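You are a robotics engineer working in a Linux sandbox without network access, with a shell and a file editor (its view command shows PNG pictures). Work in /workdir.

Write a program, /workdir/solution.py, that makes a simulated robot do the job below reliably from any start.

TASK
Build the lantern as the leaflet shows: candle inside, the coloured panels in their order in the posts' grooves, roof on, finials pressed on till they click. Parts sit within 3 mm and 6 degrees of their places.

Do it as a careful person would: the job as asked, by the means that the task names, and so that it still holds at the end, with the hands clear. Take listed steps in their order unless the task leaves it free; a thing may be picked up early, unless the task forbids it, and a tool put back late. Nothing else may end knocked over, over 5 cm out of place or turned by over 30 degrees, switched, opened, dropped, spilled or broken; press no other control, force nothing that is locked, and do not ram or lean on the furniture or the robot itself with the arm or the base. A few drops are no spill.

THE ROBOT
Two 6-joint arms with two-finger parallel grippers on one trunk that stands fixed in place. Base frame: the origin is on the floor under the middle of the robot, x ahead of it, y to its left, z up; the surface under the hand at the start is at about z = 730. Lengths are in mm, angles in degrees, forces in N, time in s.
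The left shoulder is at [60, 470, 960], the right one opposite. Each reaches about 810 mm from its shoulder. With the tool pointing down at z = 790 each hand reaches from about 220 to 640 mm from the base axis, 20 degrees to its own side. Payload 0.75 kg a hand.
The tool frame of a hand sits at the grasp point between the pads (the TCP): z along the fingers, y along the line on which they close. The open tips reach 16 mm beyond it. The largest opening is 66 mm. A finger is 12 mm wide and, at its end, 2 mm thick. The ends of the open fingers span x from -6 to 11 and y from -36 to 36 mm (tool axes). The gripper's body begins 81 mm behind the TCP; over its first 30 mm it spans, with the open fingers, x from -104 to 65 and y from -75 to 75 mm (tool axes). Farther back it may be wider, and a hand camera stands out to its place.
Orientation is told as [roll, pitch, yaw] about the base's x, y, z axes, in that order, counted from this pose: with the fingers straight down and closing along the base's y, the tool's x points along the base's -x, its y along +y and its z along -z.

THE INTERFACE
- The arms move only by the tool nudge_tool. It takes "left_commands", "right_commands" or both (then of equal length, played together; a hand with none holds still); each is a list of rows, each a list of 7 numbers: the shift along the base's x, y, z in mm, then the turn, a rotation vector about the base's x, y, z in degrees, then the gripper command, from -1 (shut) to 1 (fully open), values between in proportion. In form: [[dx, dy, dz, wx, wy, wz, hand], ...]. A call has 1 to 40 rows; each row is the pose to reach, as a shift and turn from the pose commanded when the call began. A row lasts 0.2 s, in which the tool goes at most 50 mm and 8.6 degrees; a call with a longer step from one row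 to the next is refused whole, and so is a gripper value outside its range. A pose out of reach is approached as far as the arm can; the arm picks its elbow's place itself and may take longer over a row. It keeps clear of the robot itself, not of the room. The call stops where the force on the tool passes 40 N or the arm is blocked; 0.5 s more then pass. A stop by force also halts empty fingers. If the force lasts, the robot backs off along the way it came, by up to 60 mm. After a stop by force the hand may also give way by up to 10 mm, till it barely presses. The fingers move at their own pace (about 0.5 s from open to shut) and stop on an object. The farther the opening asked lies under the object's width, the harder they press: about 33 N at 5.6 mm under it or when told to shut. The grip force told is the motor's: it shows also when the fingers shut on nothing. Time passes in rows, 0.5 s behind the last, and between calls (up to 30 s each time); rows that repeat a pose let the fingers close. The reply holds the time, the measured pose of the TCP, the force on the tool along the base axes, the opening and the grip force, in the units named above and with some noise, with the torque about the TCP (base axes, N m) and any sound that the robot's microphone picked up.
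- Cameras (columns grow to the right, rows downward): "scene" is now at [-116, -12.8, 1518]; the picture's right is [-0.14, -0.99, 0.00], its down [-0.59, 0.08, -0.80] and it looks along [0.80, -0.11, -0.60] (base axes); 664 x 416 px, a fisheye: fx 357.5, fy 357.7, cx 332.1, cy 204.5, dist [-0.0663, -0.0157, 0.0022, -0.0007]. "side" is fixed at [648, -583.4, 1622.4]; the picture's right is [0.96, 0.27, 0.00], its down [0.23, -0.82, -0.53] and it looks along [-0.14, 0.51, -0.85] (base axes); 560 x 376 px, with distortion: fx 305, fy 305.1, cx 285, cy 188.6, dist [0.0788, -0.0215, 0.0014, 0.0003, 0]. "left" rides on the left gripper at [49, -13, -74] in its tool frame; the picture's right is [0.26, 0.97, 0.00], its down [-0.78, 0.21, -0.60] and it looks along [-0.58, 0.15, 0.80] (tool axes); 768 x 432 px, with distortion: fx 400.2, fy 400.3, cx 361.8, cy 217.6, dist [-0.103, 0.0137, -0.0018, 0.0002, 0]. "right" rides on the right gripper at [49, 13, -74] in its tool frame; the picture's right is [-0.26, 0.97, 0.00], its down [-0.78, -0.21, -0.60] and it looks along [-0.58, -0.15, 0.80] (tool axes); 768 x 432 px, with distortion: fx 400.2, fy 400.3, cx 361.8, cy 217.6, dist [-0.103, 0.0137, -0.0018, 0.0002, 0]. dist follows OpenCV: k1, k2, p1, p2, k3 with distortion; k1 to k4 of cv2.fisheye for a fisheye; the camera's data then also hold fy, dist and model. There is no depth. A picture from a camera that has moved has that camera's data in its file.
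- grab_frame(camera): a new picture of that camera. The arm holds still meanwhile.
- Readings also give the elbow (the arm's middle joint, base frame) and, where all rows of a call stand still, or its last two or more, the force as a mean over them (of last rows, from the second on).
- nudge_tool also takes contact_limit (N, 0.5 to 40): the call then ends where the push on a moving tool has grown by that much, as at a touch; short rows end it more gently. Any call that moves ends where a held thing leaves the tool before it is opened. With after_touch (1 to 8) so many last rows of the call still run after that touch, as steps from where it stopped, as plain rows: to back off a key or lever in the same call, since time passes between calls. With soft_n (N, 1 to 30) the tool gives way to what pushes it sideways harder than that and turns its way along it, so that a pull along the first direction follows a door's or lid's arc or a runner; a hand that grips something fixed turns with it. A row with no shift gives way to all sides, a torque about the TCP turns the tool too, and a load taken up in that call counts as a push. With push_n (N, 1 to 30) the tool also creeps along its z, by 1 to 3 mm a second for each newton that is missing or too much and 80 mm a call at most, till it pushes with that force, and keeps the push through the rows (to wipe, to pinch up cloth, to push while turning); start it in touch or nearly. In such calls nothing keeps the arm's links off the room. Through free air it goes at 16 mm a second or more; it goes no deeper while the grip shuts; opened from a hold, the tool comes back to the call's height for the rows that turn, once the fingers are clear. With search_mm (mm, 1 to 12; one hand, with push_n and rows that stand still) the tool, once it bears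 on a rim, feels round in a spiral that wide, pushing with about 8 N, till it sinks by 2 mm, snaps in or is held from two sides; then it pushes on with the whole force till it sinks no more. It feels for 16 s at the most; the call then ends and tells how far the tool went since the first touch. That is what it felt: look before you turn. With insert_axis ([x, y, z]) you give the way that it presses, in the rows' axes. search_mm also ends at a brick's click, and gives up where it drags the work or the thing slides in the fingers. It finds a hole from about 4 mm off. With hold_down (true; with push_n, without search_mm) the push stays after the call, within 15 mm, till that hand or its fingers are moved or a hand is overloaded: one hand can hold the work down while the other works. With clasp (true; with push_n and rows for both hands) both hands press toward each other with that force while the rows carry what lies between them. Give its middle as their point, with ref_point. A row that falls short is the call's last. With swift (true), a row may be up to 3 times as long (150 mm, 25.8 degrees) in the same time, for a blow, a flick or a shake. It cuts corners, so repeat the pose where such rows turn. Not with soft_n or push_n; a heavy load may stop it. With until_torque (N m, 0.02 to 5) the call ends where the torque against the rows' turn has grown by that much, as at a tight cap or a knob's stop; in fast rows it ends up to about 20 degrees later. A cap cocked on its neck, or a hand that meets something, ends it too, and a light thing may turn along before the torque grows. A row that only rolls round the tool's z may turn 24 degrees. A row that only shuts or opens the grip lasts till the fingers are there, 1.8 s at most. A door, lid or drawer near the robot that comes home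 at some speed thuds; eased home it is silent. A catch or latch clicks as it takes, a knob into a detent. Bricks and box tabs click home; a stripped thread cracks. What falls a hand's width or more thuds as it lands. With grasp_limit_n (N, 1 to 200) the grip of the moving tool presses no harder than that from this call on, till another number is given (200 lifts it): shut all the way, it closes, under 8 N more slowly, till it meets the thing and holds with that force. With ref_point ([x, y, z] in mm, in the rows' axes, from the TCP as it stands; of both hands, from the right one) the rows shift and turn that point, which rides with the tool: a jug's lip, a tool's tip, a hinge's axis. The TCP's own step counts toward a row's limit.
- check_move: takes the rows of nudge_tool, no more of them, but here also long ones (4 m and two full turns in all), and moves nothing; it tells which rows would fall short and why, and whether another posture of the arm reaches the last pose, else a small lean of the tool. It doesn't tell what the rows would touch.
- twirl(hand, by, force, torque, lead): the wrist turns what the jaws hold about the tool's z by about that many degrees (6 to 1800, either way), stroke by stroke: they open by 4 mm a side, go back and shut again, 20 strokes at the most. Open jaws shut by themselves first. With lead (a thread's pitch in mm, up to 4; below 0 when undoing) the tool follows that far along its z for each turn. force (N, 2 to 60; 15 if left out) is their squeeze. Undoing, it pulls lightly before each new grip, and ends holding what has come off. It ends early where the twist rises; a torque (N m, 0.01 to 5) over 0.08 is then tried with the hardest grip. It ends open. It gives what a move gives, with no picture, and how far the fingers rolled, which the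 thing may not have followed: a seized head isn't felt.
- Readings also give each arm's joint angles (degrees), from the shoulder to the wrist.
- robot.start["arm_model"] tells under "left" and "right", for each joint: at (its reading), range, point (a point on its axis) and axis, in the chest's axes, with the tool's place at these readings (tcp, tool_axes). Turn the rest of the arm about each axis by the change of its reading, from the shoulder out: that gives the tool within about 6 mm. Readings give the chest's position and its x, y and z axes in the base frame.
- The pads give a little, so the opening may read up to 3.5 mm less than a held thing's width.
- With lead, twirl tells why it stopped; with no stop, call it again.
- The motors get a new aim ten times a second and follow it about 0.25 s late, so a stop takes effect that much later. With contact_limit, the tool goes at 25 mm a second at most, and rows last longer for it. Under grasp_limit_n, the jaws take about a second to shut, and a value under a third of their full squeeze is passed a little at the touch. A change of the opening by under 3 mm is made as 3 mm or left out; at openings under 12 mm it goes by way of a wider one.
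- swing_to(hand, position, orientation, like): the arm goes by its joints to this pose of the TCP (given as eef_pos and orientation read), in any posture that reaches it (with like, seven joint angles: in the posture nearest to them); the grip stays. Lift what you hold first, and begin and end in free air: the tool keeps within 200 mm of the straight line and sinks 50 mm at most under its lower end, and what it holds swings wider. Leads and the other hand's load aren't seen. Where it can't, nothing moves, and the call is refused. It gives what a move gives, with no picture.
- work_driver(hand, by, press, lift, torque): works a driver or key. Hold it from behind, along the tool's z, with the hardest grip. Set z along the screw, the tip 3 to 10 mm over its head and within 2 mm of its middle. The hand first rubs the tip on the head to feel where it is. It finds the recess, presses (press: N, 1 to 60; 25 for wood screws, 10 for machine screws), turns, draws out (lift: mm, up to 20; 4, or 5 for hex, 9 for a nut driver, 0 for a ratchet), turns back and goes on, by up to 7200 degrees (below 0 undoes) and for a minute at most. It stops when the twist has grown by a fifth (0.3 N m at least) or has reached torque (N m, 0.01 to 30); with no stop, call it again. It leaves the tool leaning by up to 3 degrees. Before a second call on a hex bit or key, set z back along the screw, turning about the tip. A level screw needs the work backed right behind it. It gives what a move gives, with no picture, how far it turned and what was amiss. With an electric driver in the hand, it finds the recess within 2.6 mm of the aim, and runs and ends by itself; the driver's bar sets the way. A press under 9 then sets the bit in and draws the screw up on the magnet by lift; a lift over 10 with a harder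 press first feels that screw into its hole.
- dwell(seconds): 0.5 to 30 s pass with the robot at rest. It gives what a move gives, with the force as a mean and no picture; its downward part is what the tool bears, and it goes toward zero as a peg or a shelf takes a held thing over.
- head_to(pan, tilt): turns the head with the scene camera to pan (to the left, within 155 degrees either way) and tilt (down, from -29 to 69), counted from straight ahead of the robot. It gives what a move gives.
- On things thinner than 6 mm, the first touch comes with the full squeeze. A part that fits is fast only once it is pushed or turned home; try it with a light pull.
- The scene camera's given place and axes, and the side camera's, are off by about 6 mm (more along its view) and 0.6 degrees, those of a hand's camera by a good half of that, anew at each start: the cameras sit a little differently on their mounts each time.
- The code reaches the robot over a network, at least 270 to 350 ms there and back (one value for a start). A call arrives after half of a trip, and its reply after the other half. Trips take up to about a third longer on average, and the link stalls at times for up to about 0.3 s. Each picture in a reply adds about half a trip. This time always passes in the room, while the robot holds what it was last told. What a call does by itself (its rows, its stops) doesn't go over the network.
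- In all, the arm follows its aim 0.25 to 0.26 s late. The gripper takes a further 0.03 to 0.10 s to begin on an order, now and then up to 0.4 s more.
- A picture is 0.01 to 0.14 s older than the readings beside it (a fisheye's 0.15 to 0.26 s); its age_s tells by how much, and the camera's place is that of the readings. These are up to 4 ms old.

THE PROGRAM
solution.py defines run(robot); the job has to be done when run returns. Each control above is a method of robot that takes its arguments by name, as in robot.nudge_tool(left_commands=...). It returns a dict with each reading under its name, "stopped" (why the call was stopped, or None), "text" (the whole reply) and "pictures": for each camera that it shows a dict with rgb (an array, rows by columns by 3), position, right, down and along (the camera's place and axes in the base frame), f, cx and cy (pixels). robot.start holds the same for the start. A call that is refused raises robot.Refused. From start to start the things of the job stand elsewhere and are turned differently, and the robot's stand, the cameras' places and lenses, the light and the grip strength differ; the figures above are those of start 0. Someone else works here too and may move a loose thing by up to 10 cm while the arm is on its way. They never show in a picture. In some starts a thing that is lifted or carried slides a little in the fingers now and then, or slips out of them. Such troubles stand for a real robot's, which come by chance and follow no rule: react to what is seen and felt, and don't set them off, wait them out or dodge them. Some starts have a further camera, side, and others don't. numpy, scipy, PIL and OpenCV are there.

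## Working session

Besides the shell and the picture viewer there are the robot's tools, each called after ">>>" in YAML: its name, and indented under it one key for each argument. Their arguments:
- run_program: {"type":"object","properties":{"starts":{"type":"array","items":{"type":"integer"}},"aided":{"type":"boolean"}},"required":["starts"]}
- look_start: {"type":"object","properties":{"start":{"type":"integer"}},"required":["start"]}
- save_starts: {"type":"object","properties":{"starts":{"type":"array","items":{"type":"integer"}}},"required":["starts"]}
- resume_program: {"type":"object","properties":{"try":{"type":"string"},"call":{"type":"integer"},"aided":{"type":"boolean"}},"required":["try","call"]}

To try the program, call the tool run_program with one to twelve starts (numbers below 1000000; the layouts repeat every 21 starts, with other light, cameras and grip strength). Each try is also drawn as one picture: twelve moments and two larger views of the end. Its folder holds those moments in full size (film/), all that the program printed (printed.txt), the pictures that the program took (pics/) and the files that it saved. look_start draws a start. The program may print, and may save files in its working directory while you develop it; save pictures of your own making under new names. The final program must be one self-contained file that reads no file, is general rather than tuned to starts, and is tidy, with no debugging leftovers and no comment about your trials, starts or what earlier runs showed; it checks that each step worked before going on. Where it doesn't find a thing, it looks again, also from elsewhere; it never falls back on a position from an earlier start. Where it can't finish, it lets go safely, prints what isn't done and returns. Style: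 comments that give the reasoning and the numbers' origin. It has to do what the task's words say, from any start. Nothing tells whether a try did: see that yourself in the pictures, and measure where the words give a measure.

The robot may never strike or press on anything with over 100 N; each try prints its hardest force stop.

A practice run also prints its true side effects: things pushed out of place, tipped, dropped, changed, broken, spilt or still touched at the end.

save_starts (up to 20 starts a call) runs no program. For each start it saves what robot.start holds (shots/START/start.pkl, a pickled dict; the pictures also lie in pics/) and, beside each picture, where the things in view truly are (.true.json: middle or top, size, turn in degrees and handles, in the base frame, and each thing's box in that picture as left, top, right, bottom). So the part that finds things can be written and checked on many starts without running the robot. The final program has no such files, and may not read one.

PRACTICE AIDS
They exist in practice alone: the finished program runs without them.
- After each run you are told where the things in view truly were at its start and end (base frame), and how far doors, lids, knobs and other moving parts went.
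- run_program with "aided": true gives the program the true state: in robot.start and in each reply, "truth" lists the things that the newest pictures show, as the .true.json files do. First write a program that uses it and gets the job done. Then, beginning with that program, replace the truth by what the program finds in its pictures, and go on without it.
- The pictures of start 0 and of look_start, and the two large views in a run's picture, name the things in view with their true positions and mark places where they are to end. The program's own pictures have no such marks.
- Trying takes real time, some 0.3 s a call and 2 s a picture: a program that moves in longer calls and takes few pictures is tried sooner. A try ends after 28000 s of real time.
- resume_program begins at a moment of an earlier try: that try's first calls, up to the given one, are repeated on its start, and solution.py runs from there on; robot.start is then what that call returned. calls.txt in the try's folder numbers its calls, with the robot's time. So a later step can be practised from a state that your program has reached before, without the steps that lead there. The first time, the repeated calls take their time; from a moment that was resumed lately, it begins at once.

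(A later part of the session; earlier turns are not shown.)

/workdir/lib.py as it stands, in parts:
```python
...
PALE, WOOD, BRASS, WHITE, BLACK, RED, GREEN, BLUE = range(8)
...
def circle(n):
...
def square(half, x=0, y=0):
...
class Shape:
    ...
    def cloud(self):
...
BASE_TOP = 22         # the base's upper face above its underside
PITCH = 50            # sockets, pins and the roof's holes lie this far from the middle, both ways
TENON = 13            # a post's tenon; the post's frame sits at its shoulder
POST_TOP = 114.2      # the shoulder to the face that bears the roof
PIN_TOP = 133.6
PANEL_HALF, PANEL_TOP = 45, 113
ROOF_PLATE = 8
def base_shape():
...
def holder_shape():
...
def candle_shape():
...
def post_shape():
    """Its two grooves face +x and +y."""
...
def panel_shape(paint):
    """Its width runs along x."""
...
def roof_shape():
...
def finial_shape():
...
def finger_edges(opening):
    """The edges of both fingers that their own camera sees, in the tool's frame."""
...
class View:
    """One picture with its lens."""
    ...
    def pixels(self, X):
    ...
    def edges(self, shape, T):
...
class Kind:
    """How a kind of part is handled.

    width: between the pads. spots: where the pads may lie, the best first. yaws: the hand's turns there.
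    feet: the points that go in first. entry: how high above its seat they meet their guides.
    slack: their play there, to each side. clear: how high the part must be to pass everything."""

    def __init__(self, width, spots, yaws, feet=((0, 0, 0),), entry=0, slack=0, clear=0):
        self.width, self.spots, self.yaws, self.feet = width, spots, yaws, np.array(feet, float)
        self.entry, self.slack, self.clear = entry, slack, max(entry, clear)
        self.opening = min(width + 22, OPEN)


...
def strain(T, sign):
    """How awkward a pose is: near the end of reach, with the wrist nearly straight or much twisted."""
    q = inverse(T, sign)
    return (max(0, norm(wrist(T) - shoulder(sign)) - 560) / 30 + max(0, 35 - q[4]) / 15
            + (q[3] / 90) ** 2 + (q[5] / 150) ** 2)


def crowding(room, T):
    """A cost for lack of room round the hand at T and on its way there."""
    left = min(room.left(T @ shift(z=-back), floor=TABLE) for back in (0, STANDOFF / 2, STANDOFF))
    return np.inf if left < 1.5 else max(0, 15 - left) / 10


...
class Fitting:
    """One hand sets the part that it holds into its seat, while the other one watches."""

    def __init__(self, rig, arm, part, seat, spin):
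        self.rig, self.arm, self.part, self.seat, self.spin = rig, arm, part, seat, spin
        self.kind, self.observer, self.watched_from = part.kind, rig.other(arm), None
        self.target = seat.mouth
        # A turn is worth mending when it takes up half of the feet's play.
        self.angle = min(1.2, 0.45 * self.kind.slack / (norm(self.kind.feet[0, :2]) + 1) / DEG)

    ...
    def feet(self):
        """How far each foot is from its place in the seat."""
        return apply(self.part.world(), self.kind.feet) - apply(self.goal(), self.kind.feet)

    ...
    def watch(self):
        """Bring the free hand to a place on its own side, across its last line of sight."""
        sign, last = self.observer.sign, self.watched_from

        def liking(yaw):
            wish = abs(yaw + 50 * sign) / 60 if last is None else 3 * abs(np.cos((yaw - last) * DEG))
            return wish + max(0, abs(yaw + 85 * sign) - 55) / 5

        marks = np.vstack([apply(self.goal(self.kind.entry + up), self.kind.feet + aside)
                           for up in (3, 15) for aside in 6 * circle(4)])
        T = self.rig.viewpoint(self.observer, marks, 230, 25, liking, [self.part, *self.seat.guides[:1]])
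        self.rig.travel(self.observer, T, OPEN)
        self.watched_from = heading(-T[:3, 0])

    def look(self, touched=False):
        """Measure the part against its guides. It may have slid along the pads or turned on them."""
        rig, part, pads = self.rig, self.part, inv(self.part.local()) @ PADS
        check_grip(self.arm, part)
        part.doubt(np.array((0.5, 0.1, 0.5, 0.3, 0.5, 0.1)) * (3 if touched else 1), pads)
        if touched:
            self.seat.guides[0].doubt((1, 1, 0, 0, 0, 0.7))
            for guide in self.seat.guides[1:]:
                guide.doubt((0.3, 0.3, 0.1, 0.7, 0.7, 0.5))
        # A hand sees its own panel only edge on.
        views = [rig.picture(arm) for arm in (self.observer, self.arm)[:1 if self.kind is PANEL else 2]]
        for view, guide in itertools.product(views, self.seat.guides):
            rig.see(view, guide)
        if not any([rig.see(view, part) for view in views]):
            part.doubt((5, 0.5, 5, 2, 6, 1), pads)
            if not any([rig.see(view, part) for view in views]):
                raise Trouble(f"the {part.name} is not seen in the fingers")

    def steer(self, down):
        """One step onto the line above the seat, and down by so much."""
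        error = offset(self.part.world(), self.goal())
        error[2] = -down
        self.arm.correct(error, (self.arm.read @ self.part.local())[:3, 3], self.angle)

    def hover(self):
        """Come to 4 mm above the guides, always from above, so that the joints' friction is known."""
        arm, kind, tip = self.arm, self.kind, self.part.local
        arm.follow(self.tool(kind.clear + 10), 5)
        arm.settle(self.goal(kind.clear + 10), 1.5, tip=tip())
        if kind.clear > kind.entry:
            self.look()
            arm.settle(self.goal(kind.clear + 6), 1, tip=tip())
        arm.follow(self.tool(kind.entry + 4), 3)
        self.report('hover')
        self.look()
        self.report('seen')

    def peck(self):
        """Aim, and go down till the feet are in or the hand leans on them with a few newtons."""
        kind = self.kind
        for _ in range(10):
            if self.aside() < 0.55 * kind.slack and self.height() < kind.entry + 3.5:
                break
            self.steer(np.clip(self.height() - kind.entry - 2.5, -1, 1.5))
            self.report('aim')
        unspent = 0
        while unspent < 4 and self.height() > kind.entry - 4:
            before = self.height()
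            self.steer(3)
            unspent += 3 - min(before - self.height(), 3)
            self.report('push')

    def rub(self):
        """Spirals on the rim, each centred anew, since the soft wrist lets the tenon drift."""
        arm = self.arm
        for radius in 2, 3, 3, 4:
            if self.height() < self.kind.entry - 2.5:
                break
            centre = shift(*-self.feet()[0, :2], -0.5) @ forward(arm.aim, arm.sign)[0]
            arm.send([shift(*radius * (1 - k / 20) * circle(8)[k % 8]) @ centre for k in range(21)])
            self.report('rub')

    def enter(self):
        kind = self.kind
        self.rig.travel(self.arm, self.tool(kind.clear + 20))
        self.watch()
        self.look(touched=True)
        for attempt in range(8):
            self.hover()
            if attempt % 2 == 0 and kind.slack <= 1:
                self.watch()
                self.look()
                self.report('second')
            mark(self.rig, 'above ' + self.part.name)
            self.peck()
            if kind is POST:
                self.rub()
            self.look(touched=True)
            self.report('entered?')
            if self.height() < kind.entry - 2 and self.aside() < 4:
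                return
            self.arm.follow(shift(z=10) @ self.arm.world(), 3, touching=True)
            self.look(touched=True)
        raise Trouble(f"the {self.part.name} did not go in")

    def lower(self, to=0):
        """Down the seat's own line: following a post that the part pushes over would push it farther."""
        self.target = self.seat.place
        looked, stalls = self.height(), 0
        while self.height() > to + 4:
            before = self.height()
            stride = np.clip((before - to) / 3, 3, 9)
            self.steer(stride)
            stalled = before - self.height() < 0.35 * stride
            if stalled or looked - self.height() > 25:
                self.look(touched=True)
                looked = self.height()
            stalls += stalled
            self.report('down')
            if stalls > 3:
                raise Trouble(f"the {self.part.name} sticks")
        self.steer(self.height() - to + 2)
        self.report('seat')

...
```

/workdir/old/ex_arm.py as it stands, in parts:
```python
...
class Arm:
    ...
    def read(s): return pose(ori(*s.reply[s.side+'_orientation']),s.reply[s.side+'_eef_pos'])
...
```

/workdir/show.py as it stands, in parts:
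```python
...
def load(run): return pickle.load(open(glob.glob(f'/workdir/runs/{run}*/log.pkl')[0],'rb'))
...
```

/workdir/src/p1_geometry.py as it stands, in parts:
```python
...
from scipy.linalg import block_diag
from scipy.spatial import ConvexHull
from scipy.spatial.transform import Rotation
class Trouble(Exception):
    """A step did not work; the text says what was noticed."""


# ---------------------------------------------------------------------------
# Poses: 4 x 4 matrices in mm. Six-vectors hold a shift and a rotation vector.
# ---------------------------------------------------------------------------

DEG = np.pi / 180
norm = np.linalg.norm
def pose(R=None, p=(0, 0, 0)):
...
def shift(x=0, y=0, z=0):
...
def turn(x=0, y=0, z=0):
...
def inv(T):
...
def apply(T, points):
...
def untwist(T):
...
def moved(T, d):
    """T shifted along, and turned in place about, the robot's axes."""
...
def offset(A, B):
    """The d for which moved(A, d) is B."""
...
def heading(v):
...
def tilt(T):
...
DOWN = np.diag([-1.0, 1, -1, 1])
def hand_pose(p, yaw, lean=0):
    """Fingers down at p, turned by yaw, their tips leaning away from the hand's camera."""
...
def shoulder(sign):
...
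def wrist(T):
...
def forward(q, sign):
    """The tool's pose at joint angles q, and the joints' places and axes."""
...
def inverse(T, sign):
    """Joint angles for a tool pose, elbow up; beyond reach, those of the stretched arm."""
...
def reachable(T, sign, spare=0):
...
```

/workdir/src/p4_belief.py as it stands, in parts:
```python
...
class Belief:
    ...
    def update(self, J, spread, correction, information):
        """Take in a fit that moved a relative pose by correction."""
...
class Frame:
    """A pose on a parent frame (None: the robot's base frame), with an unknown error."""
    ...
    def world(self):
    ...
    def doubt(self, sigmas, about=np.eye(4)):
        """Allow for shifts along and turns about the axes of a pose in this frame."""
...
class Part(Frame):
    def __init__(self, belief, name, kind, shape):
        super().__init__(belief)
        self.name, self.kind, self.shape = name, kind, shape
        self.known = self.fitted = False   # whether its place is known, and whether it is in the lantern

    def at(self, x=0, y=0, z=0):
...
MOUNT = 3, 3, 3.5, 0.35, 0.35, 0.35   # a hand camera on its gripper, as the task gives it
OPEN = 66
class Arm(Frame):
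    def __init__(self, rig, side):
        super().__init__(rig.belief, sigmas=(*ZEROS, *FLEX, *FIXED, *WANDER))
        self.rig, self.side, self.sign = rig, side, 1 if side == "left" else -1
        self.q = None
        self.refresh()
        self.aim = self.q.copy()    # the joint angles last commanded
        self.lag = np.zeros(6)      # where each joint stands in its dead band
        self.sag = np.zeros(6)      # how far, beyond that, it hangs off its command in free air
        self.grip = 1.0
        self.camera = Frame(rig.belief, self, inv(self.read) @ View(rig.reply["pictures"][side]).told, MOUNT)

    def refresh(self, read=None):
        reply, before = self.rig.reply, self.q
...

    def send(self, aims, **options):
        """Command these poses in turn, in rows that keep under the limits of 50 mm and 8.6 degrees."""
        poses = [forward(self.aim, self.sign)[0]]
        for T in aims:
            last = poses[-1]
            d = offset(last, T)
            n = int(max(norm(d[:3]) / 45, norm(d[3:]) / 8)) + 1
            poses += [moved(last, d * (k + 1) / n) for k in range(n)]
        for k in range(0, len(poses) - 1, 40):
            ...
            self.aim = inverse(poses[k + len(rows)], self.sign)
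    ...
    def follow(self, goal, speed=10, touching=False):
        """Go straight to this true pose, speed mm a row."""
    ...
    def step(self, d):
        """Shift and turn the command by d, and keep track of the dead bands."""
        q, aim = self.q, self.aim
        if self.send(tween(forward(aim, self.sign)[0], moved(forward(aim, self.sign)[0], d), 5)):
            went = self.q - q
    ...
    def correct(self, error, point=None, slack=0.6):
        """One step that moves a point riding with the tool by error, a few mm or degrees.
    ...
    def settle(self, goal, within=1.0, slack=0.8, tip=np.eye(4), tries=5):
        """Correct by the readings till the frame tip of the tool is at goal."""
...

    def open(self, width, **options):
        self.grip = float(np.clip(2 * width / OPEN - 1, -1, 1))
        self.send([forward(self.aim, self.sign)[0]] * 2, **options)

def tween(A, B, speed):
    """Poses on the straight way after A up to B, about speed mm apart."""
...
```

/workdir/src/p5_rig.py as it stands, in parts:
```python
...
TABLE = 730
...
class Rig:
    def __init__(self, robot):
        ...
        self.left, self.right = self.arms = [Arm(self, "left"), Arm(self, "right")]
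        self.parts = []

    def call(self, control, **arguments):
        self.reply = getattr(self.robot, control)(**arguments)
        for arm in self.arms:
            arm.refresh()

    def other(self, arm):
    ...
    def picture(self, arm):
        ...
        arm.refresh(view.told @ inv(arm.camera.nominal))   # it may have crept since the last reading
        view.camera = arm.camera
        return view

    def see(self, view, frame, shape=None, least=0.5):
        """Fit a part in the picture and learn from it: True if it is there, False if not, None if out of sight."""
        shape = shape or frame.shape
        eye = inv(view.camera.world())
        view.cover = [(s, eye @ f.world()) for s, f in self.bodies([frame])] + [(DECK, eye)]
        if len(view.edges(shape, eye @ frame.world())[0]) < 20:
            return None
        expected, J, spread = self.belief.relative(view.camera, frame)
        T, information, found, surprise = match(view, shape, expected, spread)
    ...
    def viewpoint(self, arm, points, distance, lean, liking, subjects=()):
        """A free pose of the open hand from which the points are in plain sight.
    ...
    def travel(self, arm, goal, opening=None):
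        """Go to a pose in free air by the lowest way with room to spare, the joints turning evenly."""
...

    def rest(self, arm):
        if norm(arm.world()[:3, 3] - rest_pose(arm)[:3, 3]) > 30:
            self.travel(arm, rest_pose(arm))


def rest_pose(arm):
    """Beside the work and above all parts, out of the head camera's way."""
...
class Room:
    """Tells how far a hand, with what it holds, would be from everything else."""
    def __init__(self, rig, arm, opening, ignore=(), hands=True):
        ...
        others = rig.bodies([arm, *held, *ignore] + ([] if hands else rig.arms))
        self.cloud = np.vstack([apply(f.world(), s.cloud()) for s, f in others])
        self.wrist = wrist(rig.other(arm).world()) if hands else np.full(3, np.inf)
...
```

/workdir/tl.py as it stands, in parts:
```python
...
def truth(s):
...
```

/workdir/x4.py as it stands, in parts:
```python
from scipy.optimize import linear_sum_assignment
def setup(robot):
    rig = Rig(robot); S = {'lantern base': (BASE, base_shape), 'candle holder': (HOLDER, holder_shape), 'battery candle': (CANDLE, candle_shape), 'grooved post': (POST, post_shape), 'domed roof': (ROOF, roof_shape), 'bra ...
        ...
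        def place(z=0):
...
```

```bash
cd /workdir
cp src/p6_skills.py old/p6_v2.py
cat > src/p6_skills.py <<'E'
# ---------------------------------------------------------------------------
# Taking a part and setting it in
# ---------------------------------------------------------------------------

PADS = shift(2, 0, 10)   # the fingers' faces part toward their roots, so they grip 7 mm from their ends
STANDOFF = 45            # a grasp begins, and a release ends, this far back along the fingers
ROUND, SQUARE, FLAT = range(0, 360, 15), range(0, 360, 90), (0, 180)


class Kind:
    """How a kind of part is handled.

    width: between the pads. spots: where the pads may lie, the best first. yaws: the hand's turns there.
    feet: the points that go in first. entry: how high above its seat they meet their guides.
    slack: their play there, to each side. clear: how high the part must be to pass everything."""

    def __init__(self, width, spots, yaws, feet=((0, 0, 0),), entry=0, slack=0, clear=0, opening=None):
        self.width, self.spots, self.yaws, self.feet = width, spots, yaws, np.array(feet, float)
        self.entry, self.slack, self.clear = entry, slack, max(entry, clear)
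        self.opening = opening or min(width + 22, OPEN)


# The base is pinched between its middle hole and one side.
BASE = Kind(53, [(0, y, 20) for y in (-40.4, 40.4)] + [(x, 0, 20) for x in (-40.4, 40.4)], SQUARE)
HOLDER = Kind(48, [(0, 0, 26.5)], ROUND, entry=14.2, slack=2)
CANDLE = Kind(38, [(0, 0, 17)], ROUND, entry=7.4, slack=1.2)   # it has 2.3 mm, but is to stand in the middle
POST = Kind(18, [(0, 0, z) for z in (80, 95, 65, 50)], SQUARE, [(0, 0, -TENON)], TENON, 0.7)
PANEL = Kind(4, [(0, 0, 97), (0, 0, 105)], FLAT, [(-PANEL_HALF, 0, 0), (PANEL_HALF, 0, 0)], POST_TOP, 1, PIN_TOP)
ROOF = Kind(22, [(0, 0, 54.5)], ROUND, [(x, y, 0) for x, y in square(PITCH)], PIN_TOP - POST_TOP, 2.5)
FINIAL = Kind(17, [(0, 0, 13)], ROUND, entry=PIN_TOP - POST_TOP - ROOF_PLATE, slack=1.6)
# A finial slides in the grip before it clicks, so it is pressed by both fingertips astride its point.
ASTRIDE = Kind(9, [(0, 0, 33)], ROUND, opening=9)


class Seat:
    """Where a part of this name belongs.

    place() tells it from the latest poses of the parts in the seats below; mouth() is the same,
    but under their upper ends, which wobble. turns about the part's axis leave it the same."""

    def __init__(self, name, place, turns, below=(), mouth=None):
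        self.name, self.place, self.turns, self.below = name, place, turns, below
        self.mouth, self.part = mouth or place, None

    def guides(self):
        return [seat.part for seat in self.below]

    def error(self, part):
        """How far the part's middle is from its place, and by what angle the part is off."""
        middle = part.shape.corners.mean(0)
        offsets = [inv(self.place() @ turn(z=spin)) @ part.world() for spin in self.turns]
        T = min(offsets, key=lambda T: norm(untwist(T)[3:]))
        return norm(apply(T, middle) - middle), tilt(T) if self.turns is ROUND else norm(untwist(T)[3:])


def strain(T, sign):
    """How awkward a pose is: near the end of reach, with the wrist nearly straight or much twisted."""
    q = inverse(T, sign)
    return (max(0, norm(wrist(T) - shoulder(sign)) - 560) / 30 + max(0, 35 - q[4]) / 15
            + (q[3] / 90) ** 2 + (q[5] / 150) ** 2)


def crowding(room, T):
    """A cost for lack of room round the hand at T and on its way there."""
    left = min(room.left(T @ shift(z=-back), floor=TABLE) for back in (0, STANDOFF / 2, STANDOFF))
    return np.inf if left < 1.5 else max(0, 15 - left) / 10


def plan_grasp(rig, part, kind, place, turns):
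    """The cost, the arm, the hand's pose on the part and the part's turn at place that suit both ends best."""
    source, options = part.world(), []
    for (rank, spot), yaw, lean in itertools.product(enumerate(kind.spots), kind.yaws, range(0, 61, 5)):
        grasp = hand_pose(spot, yaw, lean) @ inv(PADS)
        take = source @ grasp
        # The pads must close level, and toward the part's axis.
        if abs(take[2, 1]) < 0.2 and abs(grasp[:2, 1] @ (-spot[1], spot[0])) < 1:
            options += [(lean / 25 + rank / 8 + strain(take, arm.sign), arm, grasp) for arm in rig.arms
                        if reachable(take, arm.sign) and reachable(shift(z=20) @ take, arm.sign)]
    rooms = {arm: Room(rig, arm, kind.opening, [part], hands=False) for arm in rig.arms}
    best = np.inf, None, None, None
    for cost, arm, grasp in sorted(options, key=lambda o: o[0]):
        if cost > best[0]:
            break
        puts = [(cost + strain(shift(z=kind.clear) @ put, arm.sign), spin, put)
                for spin in turns for put in [place @ turn(z=spin) @ grasp]]
        tight = functools.cache(lambda: crowding(rooms[arm], source @ grasp))
        for total, spin, put in sorted(puts, key=lambda p: p[0]):
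            if (total < best[0] and all(reachable(shift(z=up) @ put, arm.sign) for up in (0, kind.clear + 15))
                    and total + tight() < best[0]):
                best = min(best, (total + tight() + crowding(rooms[arm], put), arm, grasp, spin), key=lambda b: b[0])
    return best


def reach(rig, arm, part, grasp, opening):
    """Bring the hand to grasp on the part, with a last look on the way."""
    rig.travel(arm, part.world() @ grasp @ shift(z=-STANDOFF), opening)
    part.doubt((1.5, 1.5, 0.3, 0.3, 0.3, 0.5))
    if rig.look(arm, part) == [False]:
        raise Missing(part)
    for back, within in (STANDOFF - 10, 2), (12, 1.5), (0, 0.9):
        goal = part.world() @ grasp @ shift(z=-back)
        arm.follow(goal, 8)
        arm.settle(goal, within)


def grip(rig, arm, part, grasp):
    reach(rig, arm, part, grasp, part.kind.opening)
    local = inv(arm.world()) @ part.world()
    arm.open(0)
    # The pads turn the part's faces onto theirs and centre it.
    local = PADS @ turn(*np.cross((local @ grasp)[:3, 1], (0, 1, 0)) / DEG) @ inv(PADS) @ local
    local = shift(y=-(local @ grasp @ PADS)[1, 3]) @ local
    part.put(arm, local, (1.5, 0.5, 1.5, 1, 1.5, 0.5), inv(local) @ PADS)
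    check_grip(arm, part)


def check_grip(arm, part):
    # The pads give, so the opening reads up to 3.5 mm under the width.
    if not max(part.kind.width - 3.7, 1) < arm.opening < part.kind.width + 4:
        raise Missing(part)


def let_go(arm, part, parent):
    arm.follow(arm.world(), touching=True)   # takes the load off, so that the hand doesn't jump
    part.put(parent, inv(parent.world()) @ part.world() if parent else part.world(), (1, 1, 1.5, 1.5, 1.5, 1.5))
    arm.open(part.kind.opening - 4)
    arm.follow(arm.world() @ shift(z=-STANDOFF), 6, touching=True)


def press(rig, finial):
    """Push a finial down till it is heard to click, or the robot stops at its 40 N."""
    _, arm, grasp, _ = plan_grasp(rig, finial, ASTRIDE, finial.world(), [0])
    if not arm:
        raise Trouble("no hand can press the finial")
    rig.rest(rig.other(arm))
    reach(rig, arm, finial, grasp, ASTRIDE.opening)
    free, clicks, spot = arm.command(), rig.clicks, (finial.world() @ grasp @ PADS)[:3, 3]
    for _ in range(25):
        off = spot - (arm.world() @ PADS)[:3, 3]
        if rig.clicks > clicks or off[2] > 12 or norm(off[:2]) > 5:
            break   # done, or the fingers are not on it
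        # The arm gives about a millimetre for each newton, and not straight up. The loose posts would
        # lean with it, so the fingers are steered back over the pin at each step.
        if not arm.send([shift(*0.6 * off[:2], -4) @ arm.command()]):
            break
    if not rig.reply["stopped"]:
        arm.send(tween(arm.command(), free, 6))
    arm.follow(shift(z=STANDOFF) @ arm.world(), 6, touching=True)


class Fitting:
    """One hand sets the part that it holds into its seat, while the other one watches."""

    def __init__(self, rig, arm, part, seat, spin):
        self.rig, self.arm, self.part, self.seat, self.spin = rig, arm, part, seat, spin
        self.kind, self.observer, self.watched_from = part.kind, rig.other(arm), None
        self.target = seat.mouth
        # A turn is worth mending when it takes up half of the feet's play.
        self.angle = min(1.2, 0.45 * self.kind.slack / (norm(self.kind.feet[0, :2]) + 1) / DEG)

    def goal(self, up=0):
        return shift(z=up) @ self.target() @ turn(z=self.spin)

    def tool(self, up):
        return self.goal(up) @ inv(self.part.local())

    def feet(self):
        """How far each foot is from its place in the seat."""
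        return apply(self.part.world(), self.kind.feet) - apply(self.goal(), self.kind.feet)

    def height(self):
        return self.feet()[:, 2].max()

    def aside(self):
        return norm(self.feet()[:, :2], axis=1).max()

    def watch(self):
        """Bring the free hand to a place on its own side, across its last line of sight."""
        sign, last = self.observer.sign, self.watched_from

        def liking(yaw):
            wish = abs(yaw + 50 * sign) / 60 if last is None else 3 * abs(np.cos((yaw - last) * DEG))
            return wish + max(0, abs(yaw + 85 * sign) - 55) / 5

        marks = np.vstack([apply(self.goal(self.kind.entry + up), self.kind.feet + aside)
                           for up in (3, 15) for aside in 6 * circle(4)])
        T = self.rig.viewpoint(self.observer, marks, 230, 25, liking, [self.part, self.seat.guides()[0]])
        self.rig.travel(self.observer, T, OPEN)
        self.watched_from = heading(-T[:3, 0])

    def look(self, touched=False):
        """Measure the part against its guides. It may have slid along the pads or turned on them."""
        rig, part, pads, guides = self.rig, self.part, inv(self.part.local()) @ PADS, self.seat.guides()
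        check_grip(self.arm, part)
        part.doubt(np.array((0.5, 0.1, 0.5, 0.3, 0.5, 0.1)) * (3 if touched else 1), pads)
        if touched:
            guides[0].doubt((1, 1, 0, 0, 0, 0.7))
            for guide in guides[1:]:
                guide.doubt((0.3, 0.3, 0.1, 0.7, 0.7, 0.5))
        # A hand sees its own panel only edge on.
        views = [rig.picture(arm) for arm in (self.observer, self.arm)[:1 if self.kind is PANEL else 2]]
        for view, guide in itertools.product(views, guides):
            rig.see(view, guide)
        if not any([rig.see(view, part) for view in views]):
            part.doubt((5, 0.5, 5, 2, 6, 1), pads)
            if not any([rig.see(view, part) for view in views]):
                raise Trouble(f"the {part.name} is not seen in the fingers")

    def steer(self, down):
        """One step onto the line above the seat, and down by so much."""
        error = offset(self.part.world(), self.goal())
        error[2] = -down
        self.arm.correct(error, (self.arm.read @ self.part.local())[:3, 3], self.angle)

    def hover(self):
        """Come to 4 mm above the guides, always from above, so that the joints' friction is known."""
        arm, kind, tip = self.arm, self.kind, self.part.local
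        arm.follow(self.tool(kind.clear + 10), 5)
        arm.settle(self.goal(kind.clear + 10), 1.5, tip=tip())
        if kind.clear > kind.entry:
            self.look()
            arm.settle(self.goal(kind.clear + 6), 1, tip=tip())
        arm.follow(self.tool(kind.entry + 4), 3)
        self.look()

    def peck(self):
        """Aim, and go down till the feet are in or the hand leans on them with a few newtons."""
        kind = self.kind
        for _ in range(10):
            if self.aside() < 0.55 * kind.slack and self.height() < kind.entry + 3.5:
                break
            self.steer(np.clip(self.height() - kind.entry - 2.5, -1, 1.5))
        unspent = 0
        while unspent < 4 and self.height() > kind.entry - 4:
            before = self.height()
            self.steer(3)
            unspent += 3 - min(before - self.height(), 3)

    def rub(self):
        """Spirals on the rim, each centred anew, since the soft wrist lets the tenon drift."""
        for radius in 2, 3, 3, 4:
            if self.height() < self.kind.entry - 2.5:
                break
            centre = shift(*-self.feet()[0, :2], -0.5) @ self.arm.command()
            self.arm.send([shift(*radius * (1 - k / 20) * circle(8)[k % 8]) @ centre for k in range(21)])

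    def enter(self):
        kind = self.kind
        self.rig.travel(self.arm, self.tool(kind.clear + 20))
        self.watch()
        self.look(touched=True)
        for attempt in range(8):
            self.hover()
            if attempt % 2 == 0 and kind.slack <= 1:
                self.watch()
                self.look()
            self.peck()
            if kind is POST:
                self.rub()
            self.look(touched=True)
            if self.height() < kind.entry - 2 and self.aside() < 4:
                return
            self.arm.follow(shift(z=10) @ self.arm.world(), 3, touching=True)
            self.look(touched=True)
        raise Trouble(f"the {self.part.name} did not go in")

    def lower(self):
        """Down the seat's own line: following a post that the part pushes over would push it farther."""
        self.target = self.seat.place
        looked, stalls = self.height(), 0
        while self.height() > 4:
            before = self.height()
            stride = np.clip(before / 3, 3, 9)
            self.steer(stride)
            stalled = before - self.height() < 0.35 * stride
            if stalled or looked - self.height() > 25:
                self.look(touched=True)
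                looked = self.height()
            stalls += stalled
            if stalls > 3:
                raise Trouble(f"the {self.part.name} sticks")
        self.steer(self.height() + 2)


E
python - <<'E'
s=open('src/p1_geometry.py').read()
s=s.replace('''    """A step did not work; the text says what was noticed."""
''','''    """A step did not work; the text says what was noticed."""


class Missing(Trouble):
    def __init__(self, part):
        super().__init__(f"the {part.name} is not where it was")
        self.part = part
''')
open('src/p1_geometry.py','w').write(s)
s=open('src/p4_belief.py').read()
s=s.replace('''    def send(self, aims, **options):''','''    def command(self):
        return forward(self.aim, self.sign)[0]

    def send(self, aims):''')
s=s.replace("poses = [forward(self.aim, self.sign)[0]]","poses = [self.command()]").replace(", **options)\n            self.aim",")\n            self.aim")
s=s.replace("self.send(tween(forward(aim, self.sign)[0], moved(forward(aim, self.sign)[0], d), 5))","self.send(tween(self.command(), moved(self.command(), d), 5))")
s=s.replace("def open(self, width, **options):","def open(self, width):").replace("self.send([forward(self.aim, self.sign)[0]] * 2, **options)","self.send([self.command()] * 2)")
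s=s.replace("        self.known = self.fitted = False   # whether its place is known, and whether it is in the lantern\n","        self.known = False   # whether its place is\n")
open('src/p4_belief.py','w').write(s)
s=open('src/p5_rig.py').read()
s=s.replace('''        self.parts = []
''','''        self.parts = []
        self.clicks = 0   # catches heard to take, less those heard to let go
''')
s=s.replace('''        self.reply = getattr(self.robot, control)(**arguments)
''','''        self.reply = getattr(self.robot, control)(**arguments)
        heard = str(self.reply.get("heard"))
        self.clicks += heard.count("snap") + heard.count("click") - heard.count("pop")
''')
open('src/p5_rig.py','w').write(s)
E
cat build.sh; cat tl.py; python - <<'E'
import sys; sys.path.insert(0,'/workdir')
from tl import *
import numpy as np
rows={}
for s in range(21):
    for t in truth(s):
        if 'leaflet' in t['name'] or 'tray' in t['name']: rows.setdefault(t['name'],[]).append(t['centre']+t['size']+[t['yaw']])
for k,v in rows.items(): v=np.array(v); print(k,len(v),v.min(0),v.max(0))
print({t['name'] for s in range(21) for t in truth(s)})
E
```

```text
#!/bin/bash
# build.sh [main.py]: with a main file a development build, else the final one
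cd /workdir; if [ -n "$1" ]; then cat src/p*.py dev.py $1 > solution.py; else cat src/p*.py > solution.py; fi
python3 -c "import solution" && (cat src/p*.py dev.py > lib.py)
import json,glob,pickle,numpy as np,cv2
def truth(s):
    out=[]
    for f in sorted(glob.glob(f'shots/{s}/pics/*.true.json')):
        for t in json.load(open(f))['things']:
            if not any(o['name']==t['name'] and o['centre']==t['centre'] for o in out): out.append(t)
    return out
def start(s): return pickle.load(open(f'shots/{s}/start.pkl','rb'))
def sheet(ims,n,fn,scale=1):
    h=max(i.shape[0] for i in ims); w=max(i.shape[1] for i in ims)
    rows=(len(ims)+n-1)//n
    S=np.zeros((rows*h,n*w,3),np.uint8)
    for k,i in enumerate(ims):
        S[k//n*h:k//n*h+i.shape[0],k%n*w:k%n*w+i.shape[1]]=i
    if scale!=1: S=cv2.resize(S,None,fx=scale,fy=scale,interpolation=cv2.INTER_CUBIC if scale>1 else cv2.INTER_AREA)
    cv2.imwrite(fn,S[...,::-1])
COL=[(220,30,30),(30,160,30),(30,30,220),(200,150,0),(180,0,180),(0,170,170),(0,0,0),(120,120,120),(255,120,120),(100,200,255),(120,60,0),(0,90,0)]
def plot(series,w=1200,h=170,title='',dots=True,line=True):
    "series: list of (x,y) or y"
    S=[(np.arange(len(s)),np.asarray(s,float)) if not isinstance(s,tuple) else (np.asarray(s[0],float),np.asarray(s[1],float)) for s in series]
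    X=np.concatenate([s[0] for s in S]); Y=np.concatenate([s[1] for s in S])
    x0,x1,y0,y1=np.nanmin(X),np.nanmax(X),np.nanmin(Y),np.nanmax(Y)
    if y1==y0:y1=y0+1
    im=np.full((h,w,3),255,np.uint8)
    fx=lambda x:50+(x-x0)/(x1-x0)*(w-60); fy=lambda y:h-18-(y-y0)/(y1-y0)*(h-26)
    def ticks(a,b,n):
        st=10**np.floor(np.log10((b-a)/n)); st*=[k for k in(1,2,5,10) if (b-a)/(st*k)<=n][0]
        return np.arange(np.ceil(a/st)*st,b+1e-9,st)
    for t in ticks(y0,y1,7):
        cv2.line(im,(50,int(fy(t))),(w,int(fy(t))),(210,)*3 if abs(t)>1e-9 else (120,)*3); cv2.putText(im,f'{t:.3g}' if abs(t)>1e-9 else '0',(2,int(fy(t))+4),0,.38,(0,0,0))
    for t in ticks(x0,x1,max(4,w//90)):
        cv2.line(im,(int(fx(t)),0),(int(fx(t)),h-16),(225,)*3); cv2.putText(im,f'{t:.4g}',(int(fx(t))-8,h-4),0,.38,(0,0,0))
    for k,(x,y) in enumerate(S):
        P=np.stack([fx(x),fy(y)],1); P=P[np.isfinite(P).all(1)].astype(np.int32)
        if line: cv2.polylines(im,[P],False,COL[k%12],1,cv2.LINE_AA)
        if dots:
            for p in P: cv2.circle(im,tuple(int(v) for v in p),2,COL[k%12],-1)
    cv2.putText(im,title,(60,14),0,.45,(0,0,0))
    return im
{'lantern base', 'blue panel', 'brass finial', 'candle holder', 'battery candle', 'yellow panel', 'red panel', 'domed roof', 'green panel', 'grooved post'}
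```

```bash
cd /workdir; cat > src/p8_job.py <<'E'
# ---------------------------------------------------------------------------
# The job
# ---------------------------------------------------------------------------

SITE = 315, -12   # here both hands reach all of the lantern from above, well clear of the deck


def lantern(base):
    """The seats in the leaflet's order. The base's -x side, toward the robot, is the front."""
    def level(p):
        return pose(base.world()[:3, :3], p)

    def post(x, y):
        # Its grooves face the two neighbouring posts.
        return Seat("post", lambda: base.world() @ shift(x, y, BASE_TOP) @ turn(z=heading((x, y)) + 135), [0], [ground])

    def panel(colour, a, b):
        def between_grooves(z):
            p, q = a.part.at(0, 4, z), b.part.at(4, 0, z)
            return shift(*(p + q) / 2 - (0, 0, z)) @ turn(z=heading(q - p))
        return Seat(colour + " panel", lambda: between_grooves(0), FLAT, [ground, a, b], lambda: between_grooves(POST_TOP))

    def finial(seat):
        return Seat("finial", lambda: level(seat.part.at(z=POST_TOP + ROOF_PLATE + 1)), ROUND, [ground, roof, seat])

    ground = Seat("base", base.world, SQUARE)
    ground.part = base
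    holder = Seat("holder", lambda: base.world() @ shift(z=BASE_TOP - HOLDER.entry), ROUND, [ground])
    candle = Seat("candle", lambda: level(holder.part.at(z=30.7 - CANDLE.entry)), ROUND, [ground, holder])
    front_right, back_right, back_left, front_left = posts = [post(x, y) for x, y in square(PITCH)]
    # The leaflet reads "red in front, yellow right, green behind, blue left".
    panels = [panel("blue", front_left, back_left), panel("green", back_left, back_right),
              panel("yellow", back_right, front_right), panel("red", front_right, front_left)]
    roof = Seat("roof", lambda: base.world() @ shift(z=BASE_TOP + POST_TOP), SQUARE, [ground, *posts],
                lambda: level(np.mean([s.part.at(z=PIN_TOP) for s in posts], 0) - (0, 0, ROOF.entry)))
    return [holder, candle, *posts, *panels, roof, *map(finial, posts)]


class Job:
    def __init__(self, robot):
        self.rig = rig = Rig(robot)
        kit = [("base", BASE, base_shape()), ("roof", ROOF, roof_shape()), ("holder", HOLDER, holder_shape()),
               ("candle", CANDLE, candle_shape())]
        kit += [(colour + " panel", PANEL, panel_shape(paint))
                for colour, paint in (("red", RED), ("green", GREEN), ("blue", BLUE), ("yellow", BRASS))]
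        kit += 4 * [("post", POST, post_shape())] + 4 * [("finial", FINIAL, finial_shape())]
        rig.parts = [Part(rig.belief, *item) for item in kit]
        self.base = rig.parts[0]
        self.seats = lantern(self.base)
        self.at_site = False
        self.fitting = None

    def loose(self):
        return [p for p in self.rig.parts[1:] if all(seat.part is not p for seat in self.seats)]

    def next_step(self):
        finials = [seat.part for seat in self.seats if seat.part and seat.part.kind is FINIAL]
        empty = [seat for seat in self.seats if not seat.part]
        if not self.at_site:
            return self.fetch_base
        if self.rig.clicks < len(finials):
            return functools.partial(self.press_home, finials)
        if self.fitting:
            return self.set_in
        if empty:   # like parts may go in any order
            return functools.partial(self.take, [seat for seat in empty if seat.name == empty[0].name])
        return None

    def build(self):
        self.rig.rest(*self.rig.arms)
        survey(self.rig)
        troubles = 0
        while step := self.next_step():
            try:
                step()
            except Trouble as trouble:
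                troubles += 1
                if troubles > 20:
                    raise
                print("Trying again:", trouble)
                self.recover(trouble)

    def inspect(self, arm, part, yaw, distance=200, lean=15):
        """Look at a part and its neighbours from close by."""
        rig = self.rig
        middle = apply(part.world(), part.shape.corners).mean(0)
        rig.travel(arm, rig.viewpoint(arm, middle, distance, lean, lambda y: abs(y - yaw) / 30, [part]), OPEN)
        view = rig.picture(arm)
        if not rig.see(view, part):
            raise Missing(part)
        for other in self.loose():
            if other is not part and other.known and norm(other.at() - part.at()) < 100:
                rig.see(view, other)

    def fetch_base(self):
        """Slide the base to the site, unless it is there. Two looks with each hand also calibrate the arms."""
        rig, base = self.rig, self.base
        find(rig, base)
        goal = shift(*SITE, base.at()[2])
        if norm(offset(base.world(), goal) * (1, 1, 0, 0, 0, 3)) < 30:
            for arm in rig.right, rig.left:
                self.inspect(arm, base, -30 * arm.sign, 240, 10)
                self.inspect(arm, base, -80 * arm.sign, 200, 20)
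                rig.rest(arm)
            self.at_site = True
            return
        _, arm, grasp, _ = plan_grasp(rig, base, BASE, goal, [0])
        if not arm:
            raise Trouble("no hand reaches the base")
        self.inspect(arm, base, -15 * arm.sign, 260, 10)
        self.inspect(arm, base, -45 * arm.sign, 210, 10)
        start = base.world()
        grip(rig, arm, base, grasp)
        corner = shift(x=SITE[0] - start[0, 3]) @ start   # out from between the trays first
        for T in tween(start, corner, 50) + tween(corner, goal, 50):
            arm.follow(T @ inv(base.local()), 10)
            check_grip(arm, base)
        let_go(arm, base, None)
        base.put(None, shift(*base.at()[:2], goal[2, 3]) @ turn(z=heading(base.world()[:3, 0])), (4, 4, 0.5, 0.2, 0.2, 3))

    def plan(self, seats):
        """The easiest move of those that leave the other like parts a good way into the other seats."""
        parts = [p for p in self.loose() if p.name == seats[0].name]
        plans = [[plan_grasp(self.rig, p, p.kind, s.place(), s.turns) for s in seats] for p in parts]
        costs = np.array([[min(plan[0], 20) for plan in row] for row in plans])
        i, j = min(zip(*linear_sum_assignment(costs)), key=lambda ij: costs[ij])
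        if not plans[i][j][1]:
            raise Trouble(f"no hand can bring the {parts[i].name} to its place")
        return parts[i], seats[j], *plans[i][j][1:]

    def take(self, seats):
        rig = self.rig
        for part in self.loose():
            if part.name == seats[0].name:
                find(rig, part)
        part, seat, arm, grasp, spin = self.plan(seats)
        yaw = heading(-(part.world() @ grasp)[:3, 0])
        rig.rest(rig.other(arm))
        part.doubt((2, 2, 0, 0, 0, 0))   # taking a neighbour may have shifted the tray
        self.inspect(arm, part, yaw - 60 * np.sign(yaw) * (part.kind is PANEL))
        grip(rig, arm, part, grasp)
        self.fitting = Fitting(rig, arm, part, seat, spin)
        self.lift()

    def lift(self):
        """Straight up, out of the rack or the lantern."""
        fitting = self.fitting
        inside = fitting.aside() < 20
        up = fitting.kind.clear + 10 - fitting.height() if inside else 30
        fitting.arm.follow(shift(z=max(up, 5)) @ fitting.arm.world(), 4)
        check_grip(fitting.arm, fitting.part)

    def set_in(self):
        rig, base, fitting = self.rig, self.base, self.fitting
        arm, part, seat = fitting.arm, fitting.part, fitting.seat
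        fitting.enter()
        fitting.lower()
        let_go(arm, part, base)
        self.fitting = None
        base.doubt((1, 1, 0, 0, 0, 0.7))
        if not rig.look(fitting.observer, *seat.guides(), part)[-1] or not seat.holds(part):
            rig.rest(fitting.observer)
            part.doubt((2, 2, 2, 2, 2, 2))
            self.inspect(arm, part, -45 * arm.sign, 220)
            rig.look(arm, *seat.guides(), part)
            if not seat.holds(part):
                raise Trouble(f"the {part.name} does not sit right")
        seat.part = part
        # It stands upright on its seat, which is known better than a picture tells.
        settled = shift(*part.at()[:2], seat.place()[2, 3]) @ turn(z=heading(part.world()[:3, 0]))
        part.put(base, inv(base.world()) @ settled, (0.5, 0.5, 0.5, 0.2, 0.2, 1.5))
        self.latest = part
        rig.rest(arm, fitting.observer)

    def press_home(self, finials):
        """Press the latest finial; if no click comes, it was home already and another one has let go."""
        for finial in sorted(finials, key=lambda p: p is not self.latest):
            press(self.rig, finial)
            if self.rig.clicks >= len(finials):
                return
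        raise Trouble("a finial did not click")

    def recover(self, trouble):
        rig = self.rig
        if isinstance(trouble, Missing):
            part = trouble.part
            if part.parent in rig.arms:
                part.parent.open(part.kind.opening)
                self.fitting = None
            part.put(None, part.world(), np.zeros(6))
            part.known = False
            for seat in self.seats:
                if seat.part is part:
                    seat.part = None
        elif self.fitting:
            self.lift()


def run(robot):
    job = Job(robot)
    job.build()
    job.rig.rest(*job.rig.arms)
E
python - <<'E'
s=open('src/p1_geometry.py').read()
s=s.replace("from scipy.spatial import ConvexHull","from scipy.optimize import linear_sum_assignment\nfrom scipy.spatial import ConvexHull")
open('src/p1_geometry.py','w').write(s)
s=open('src/p6_skills.py').read()
a=s.index("    def error(self, part):"); b=s.index("def strain(")
s=s[:a]+'''    def error(self, part):
        """How far the part's middle is from its place, and by what angle the part is off."""
        middle = (part.shape.corners.min(0) + part.shape.corners.max(0)) / 2
        offsets = [inv(self.place() @ turn(z=spin)) @ part.world() for spin in self.turns]
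        T = min(offsets, key=lambda T: norm(untwist(T)[3:]))
        return norm(apply(T, middle) - middle), tilt(T) if self.turns == ROUND else norm(untwist(T)[3:])

    def holds(self, part):
        """The task allows 3 mm and 6 degrees."""
        distance, angle = self.error(part)
        return distance < 2.7 and angle < 5.5


'''+s[b:]
s=s.replace('''    def enter(self):
        kind = self.kind
''','''    def enter(self):
        kind, self.target, self.watched_from = self.kind, self.seat.mouth, None
''')
open('src/p6_skills.py','w').write(s)
s=open('src/p5_rig.py').read()
s=s.replace('''    def rest(self, arm):
        if norm(arm.world()[:3, 3] - rest_pose(arm)[:3, 3]) > 30:
            self.travel(arm, rest_pose(arm))
''','''    def rest(self, *arms):
        for arm in arms:
            if norm(arm.world()[:3, 3] - rest_pose(arm)[:3, 3]) > 30:
                self.travel(arm, rest_pose(arm))
''')
s=s.replace('''        view.camera = arm.camera
        return view
''','''        view.camera = arm.camera
        if not arm.mounted and arm.opening > OPEN - 3:
            arm.mounted = self.see(view, arm, finger_edges(arm.opening))
        return view

    def overview(self, pan=0):
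        self.call("head_to", pan=pan, tilt=46)
        view = View(self.robot.grab_frame(camera="scene")["pictures"]["scene"])
        view.camera, self.head.nominal = self.head, view.told
        return view
''')
s=s.replace('''        self.parts = []
''','''        self.head = Frame(self.belief, sigmas=(4, 4, 7, 0.4, 0.4, 0.4))   # the scene camera, as the task gives it
        self.parts = []
''')
s=s.replace("self.cloud = np.vstack([apply(f.world(), s.cloud()) for s, f in others])","self.cloud = np.vstack([np.zeros((0, 3))] + [apply(f.world(), s.cloud()) for s, f in others])")
open('src/p5_rig.py','w').write(s)
s=open('src/p4_belief.py').read()
s=s.replace('''View(rig.reply["pictures"][side]).told, MOUNT)
''','''View(rig.reply["pictures"][side]).told, MOUNT)
        self.mounted = False        # whether the camera's place has been measured against the fingers
''')
open('src/p4_belief.py','w').write(s)
E
cat > dev.py <<'E'
# ===== development hooks (not part of the final program) =====
import pickle, time, traceback, re, io, sys
np.set_printoptions(suppress=True, linewidth=200, precision=2)
DEV = dict(calls=[], pics=[], marks=[], truth={}, n=0, lines=[], job=None, shapes={}, keep=[])
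def log(*a): DEV['lines'].append(' '.join(map(str, a)))
_print = print
def print(*a): _print(*a); log('>>', *a, '(call %d)' % DEV['n'])
def strip(r): return {k: v for k, v in r.items() if k not in ('pictures', 'text', 'arm_model')}
class Recorder:
    def __init__(s, robot):
        s._r = robot; s.start = robot.start; s.Refused = robot.Refused; s.note(robot.start)
    def note(s, r):
        if r.get('truth'): DEV['truth'] = r['truth']
    def __getattr__(s, name):
        def call(**kw):
            DEV['n'] += 1
            r = getattr(s._r, name)(**kw); s.note(r)
            DEV['calls'].append(dict(n=DEV['n'], name=name, kw=kw, r=strip(r)))
            if name == 'grab_frame': DEV['raw'] = r['pictures'][kw['camera']]; DEV['rawtruth'] = r.get('truth')
            if r.get('heard') or r.get('stopped'): log('   [call %d]' % DEV['n'], 'heard', r.get('heard'), 'stopped', r.get('stopped'))
            return r
        return call
KINDS = 'BASE HOLDER CANDLE POST PANEL ROOF FINIAL ASTRIDE'.split()
class _Pk(pickle.Pickler):
    def persistent_id(s, o):
        if isinstance(o, Recorder): return 'robot'
        if isinstance(o, np.ndarray) and o.ndim == 3 and o.dtype == np.uint8: return 'rgb'
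        if isinstance(o, type) and globals().get(o.__name__) is o and o.__module__ == Rig.__module__: return ('class', o.__name__)
        if isinstance(o, Shape): return ('shape', DEV['shapes'].get(id(o)))
        if isinstance(o, Kind): return ('kind', [k for k in KINDS if globals()[k] is o][0])
class _Un(pickle.Unpickler):
    def persistent_load(s, k):
        if k == 'robot': return s.robot
        if k == 'rgb': return None
        return None if k[1] is None else eval(k[1])
    def find_class(s, m, n): return globals()[n] if n in globals() and not m.startswith(('numpy', 'builtins', 'collections')) else super().find_class(m, n)
for _n in [n for n in list(globals()) if n.endswith('_shape') and n != 'hand_shape']:
    @functools.lru_cache(None)
    def _w(*a, _f=globals()[_n], _n=_n):
        s = _f(*a); DEV['shapes'][id(s)] = '%s(*%r)' % (_n, a); DEV['keep'].append(s); return s
    globals()[_n] = _w
def freeze(o):
    import zlib; f = io.BytesIO(); _Pk(f).dump(o); return zlib.compress(f.getvalue(), 1)
def thaw(b, robot=None):
    import zlib; u = _Un(io.BytesIO(zlib.decompress(b) if b[:1] == b'x' else b)); u.robot = robot; return u.load()
def _hook():
    see, match0 = Rig.see, match
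    def logged(self, v):
        if hasattr(v, 'log') or DEV.get('raw') is None: return v
        raw = DEV['raw']
        v.log = dict(n=DEV['n'], i=len(DEV['pics']), state=freeze(self), png=cv2.imencode('.png', raw['rgb'])[1], meta={k: x for k, x in raw.items() if k != 'rgb'}, fits=[], truth=DEV.get('rawtruth'),
                     cam=[n for n, c in (('left', self.left.camera), ('right', self.right.camera)) if c is v.camera] or ['scene'])
        DEV['pics'].append(v.log); return v
    for n in 'picture', 'overview': setattr(Rig, n, lambda self, *a, _f=getattr(Rig, n), **k: logged(self, _f(self, *a, **k)))
    def match2(view, shape, expected, spread, *a, **k):
        t = time.process_time(); r = match0(view, shape, expected, spread, *a, **k)
        DEV['last'] = dict(expected=expected, spread=spread, T=r[0], info=r[1], found=r[2], surprise=r[3], more=r[4:], dt=time.process_time() - t,
            uv0=view.pixels(apply(expected, view.edges(shape, expected)[0])).astype(np.float32), uv=view.pixels(apply(r[0], view.edges(shape, r[0])[0])).astype(np.float32))
        return r
    def see2(self, view, frame, *a, **k):
        logged(self, view); DEV['last'] = None; r = see(self, view, frame, *a, **k); d = DEV['last']; name = getattr(frame, 'name', 'fingers'); i = view.log['i'] if hasattr(view, 'log') else -1
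        if d and hasattr(view, 'log'): view.log['fits'].append(dict(d, name=name, ok=r))
        if d: log('   pic %d %s: %s found %.2f surprise %.1f n %d move %s %s' % (i, name, r, d['found'], d['surprise'], len(d['uv']), untwist(inv(d['expected']) @ d['T']).round(1), np.round(d['more'], 2) if d['more'] else ''))
        else: log('   pic %d %s: not in view' % (i, name))
        return r
    Rig.see = see2; globals()['match'] = match2
    def reporting(n, f):
        def g(self, *a, **k):
            r = f(self, *a, **k)
            log('  ', n, 'off', offset(self.goal(), self.part.world()).round(1), 'h %.1f a %.1f' % (self.height(), self.aside()), 'F', self.arm.force, 'call', DEV['n']); return r
        return g
    for n in 'look', 'steer', 'rub', 'peck', 'watch': setattr(Fitting, n, reporting(n, getattr(Fitting, n)))
    plan, nxt, holds, press0, grip0 = Job.plan, Job.next_step, Seat.holds, press, grip
    def plan2(self, seats):
        t = time.process_time(); part, seat, arm, grasp, spin = r = plan(self, seats)
        log('  plan', part.name, part.at().round(), '->', seat.place()[:3, 3].round(), arm.side, 'lean %.0f' % tilt(grasp @ DOWN), 'pads', (grasp @ PADS)[:3, 3].round(), 'yaws', round(heading(-(part.world() @ grasp)[:3, 0])), round(heading(-(seat.place() @ turn(z=spin) @ grasp)[:3, 0])), '%.1fs' % (time.process_time() - t)); return r
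    def nxt2(self):
        r = nxt(self); f = getattr(r, 'func', r); text = f.__name__ + ' ' + (self.fitting.part.name if self.fitting else r.args[0][0].name if hasattr(r, 'args') else '') if r else 'done'
        mark(self, text); return r
    def holds2(self, part): log('  RESULT', part.name, np.round(self.error(part), 1)); return holds(self, part)
    def press2(rig, finial):
        n = len(DEV['calls']); press0(rig, finial); C = [c['r'] for c in DEV['calls'][n:] if c['name'] == 'nudge_tool']
        F = [max(c['left_contact_force'][2], c['right_contact_force'][2]) for c in C]; log('  PRESS', np.round(F[-18:]).astype(int), 'clicks', rig.clicks); DEV.setdefault('press', []).append(round(max(F)))
    def grip2(rig, arm, part, grasp):
        try: grip0(rig, arm, part, grasp)
        finally: log('  grip', arm.opening, rig.reply[arm.side + '_finger_force'], 'call', DEV['n'])
    Job.plan, Job.next_step, Seat.holds = plan2, nxt2, holds2; globals().update(press=press2, grip=grip2)
_hook()
def mark(job, text):
    f = job.fitting; rest = {k: v for k, v in vars(job).items() if k not in ('seats', 'fitting')}
    state = freeze((rest, [s.part for s in job.seats], f and (f.arm, f.part, job.seats.index(f.seat), f.spin)))
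    DEV['marks'].append(dict(n=DEV['n'], text=text, state=state)); log('== call %d t %.0f: %s' % (DEV['n'], job.rig.reply['time'], text))
def revive(m, robot=None):
    rest, parts, f = thaw(m['state'], robot); job = Job.__new__(Job); vars(job).update(rest); job.seats = lantern(job.base)
    for s, p in zip(job.seats, parts): s.part = p
    job.fitting = f and Fitting(job.rig, f[0], f[1], job.seats[f[2]], f[3]); return job
def resume(robot, folder, n):
    job = revive([m for m in pickle.load(open('/workdir/runs/%s/log.pkl' % folder, 'rb'))['marks'] if m['n'] == n][-1], robot)
    DEV['n'] = n; job.rig.reply = robot.start
    for arm in job.rig.arms: arm.refresh()
    return job
FROM = None; _run = run
def run(robot):
    t = time.process_time(); robot = Recorder(robot)
    try:
        if FROM:
            job = resume(robot, *FROM); Job.__init__ = lambda self, robot: vars(self).update(vars(job)); globals()['survey'] = lambda rig: None
            rest = Rig.rest; Rig.rest = lambda *a: setattr(Rig, 'rest', rest)
        globals().get('main', _run)(robot)
    except BaseException: text = traceback.format_exc(); log(text); _print(text[-500:])
    pickle.dump({k: DEV[k] for k in ('calls', 'pics', 'marks')}, open('log.pkl', 'wb')); open('dev.txt', 'w').write('\n'.join(DEV['lines']) + '\n')
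    _print('cpu %.0f s, %d pictures, last: %s, press %s' % (time.process_time() - t, len(DEV['pics']), DEV['marks'] and DEV['marks'][-1]['text'], DEV.get('press')))
def true_pose(t):
    foot = t['foot_top_z'][0] + (TENON if 'post' in t['name'] else 0)
    return shift(*t['centre'][:2], foot) @ turn(z=(t['yaw'] + 45) % 90 - 45 if 'base' in t['name'] else t['yaw'])
E
cat > x5.py <<'E'
def seed(rig, p, t):
    p.put(None, true_pose(t), (3, 3, 1, 2, .3, 2) if p.kind is PANEL else (3, 3, 2, 4, 4, 2) if p.kind in (HOLDER, CANDLE) else (3, 3, 1, .3, .3, 2)); p.known = True
def find(rig, part):
    if part.known: return
    if DEV.get('surveyed'): rig.rest(*rig.arms); rig.overview()
    T = [t for t in DEV['truth'] if t['name'].endswith(part.name) and all(norm(p.at()[:2] - t['centre'][:2]) > 12 for p in rig.parts if p.known and p.name == part.name)]
    if DEV.get('surveyed'): print('FOUND', part.name, 'was', part.at().round(), [(t['centre'], t['yaw'], t['tilt']) for t in T])
    if not T or T[0]['tilt'] > 15:
        for arm in rig.arms:
            for yaw in (20, 70):
                try: rig.travel(arm, rig.viewpoint(arm, (*T[0]['centre'][:2], 745), 260, 10, lambda y: abs(y + arm.sign * yaw) / 30), OPEN); rig.picture(arm)
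                except Exception: pass
            rig.rest(arm)
        raise RuntimeError('lying')
    seed(rig, part, T[0])
def survey(rig):
    rig.overview()
    for p in rig.parts: find(rig, p)
    DEV['surveyed'] = True
    for arm in rig.arms:
        for x, y, yaw in (540, 140, 20), (420, 280, -10):
            rig.travel(arm, rig.viewpoint(arm, (x, y if arm is rig.left else -y - 150, 760), 330, 10, lambda a: abs(a + arm.sign * yaw) / 30), OPEN); rig.picture(arm)
        rig.rest(arm)
E
./build.sh x5.py
```

```text
(no output)
```

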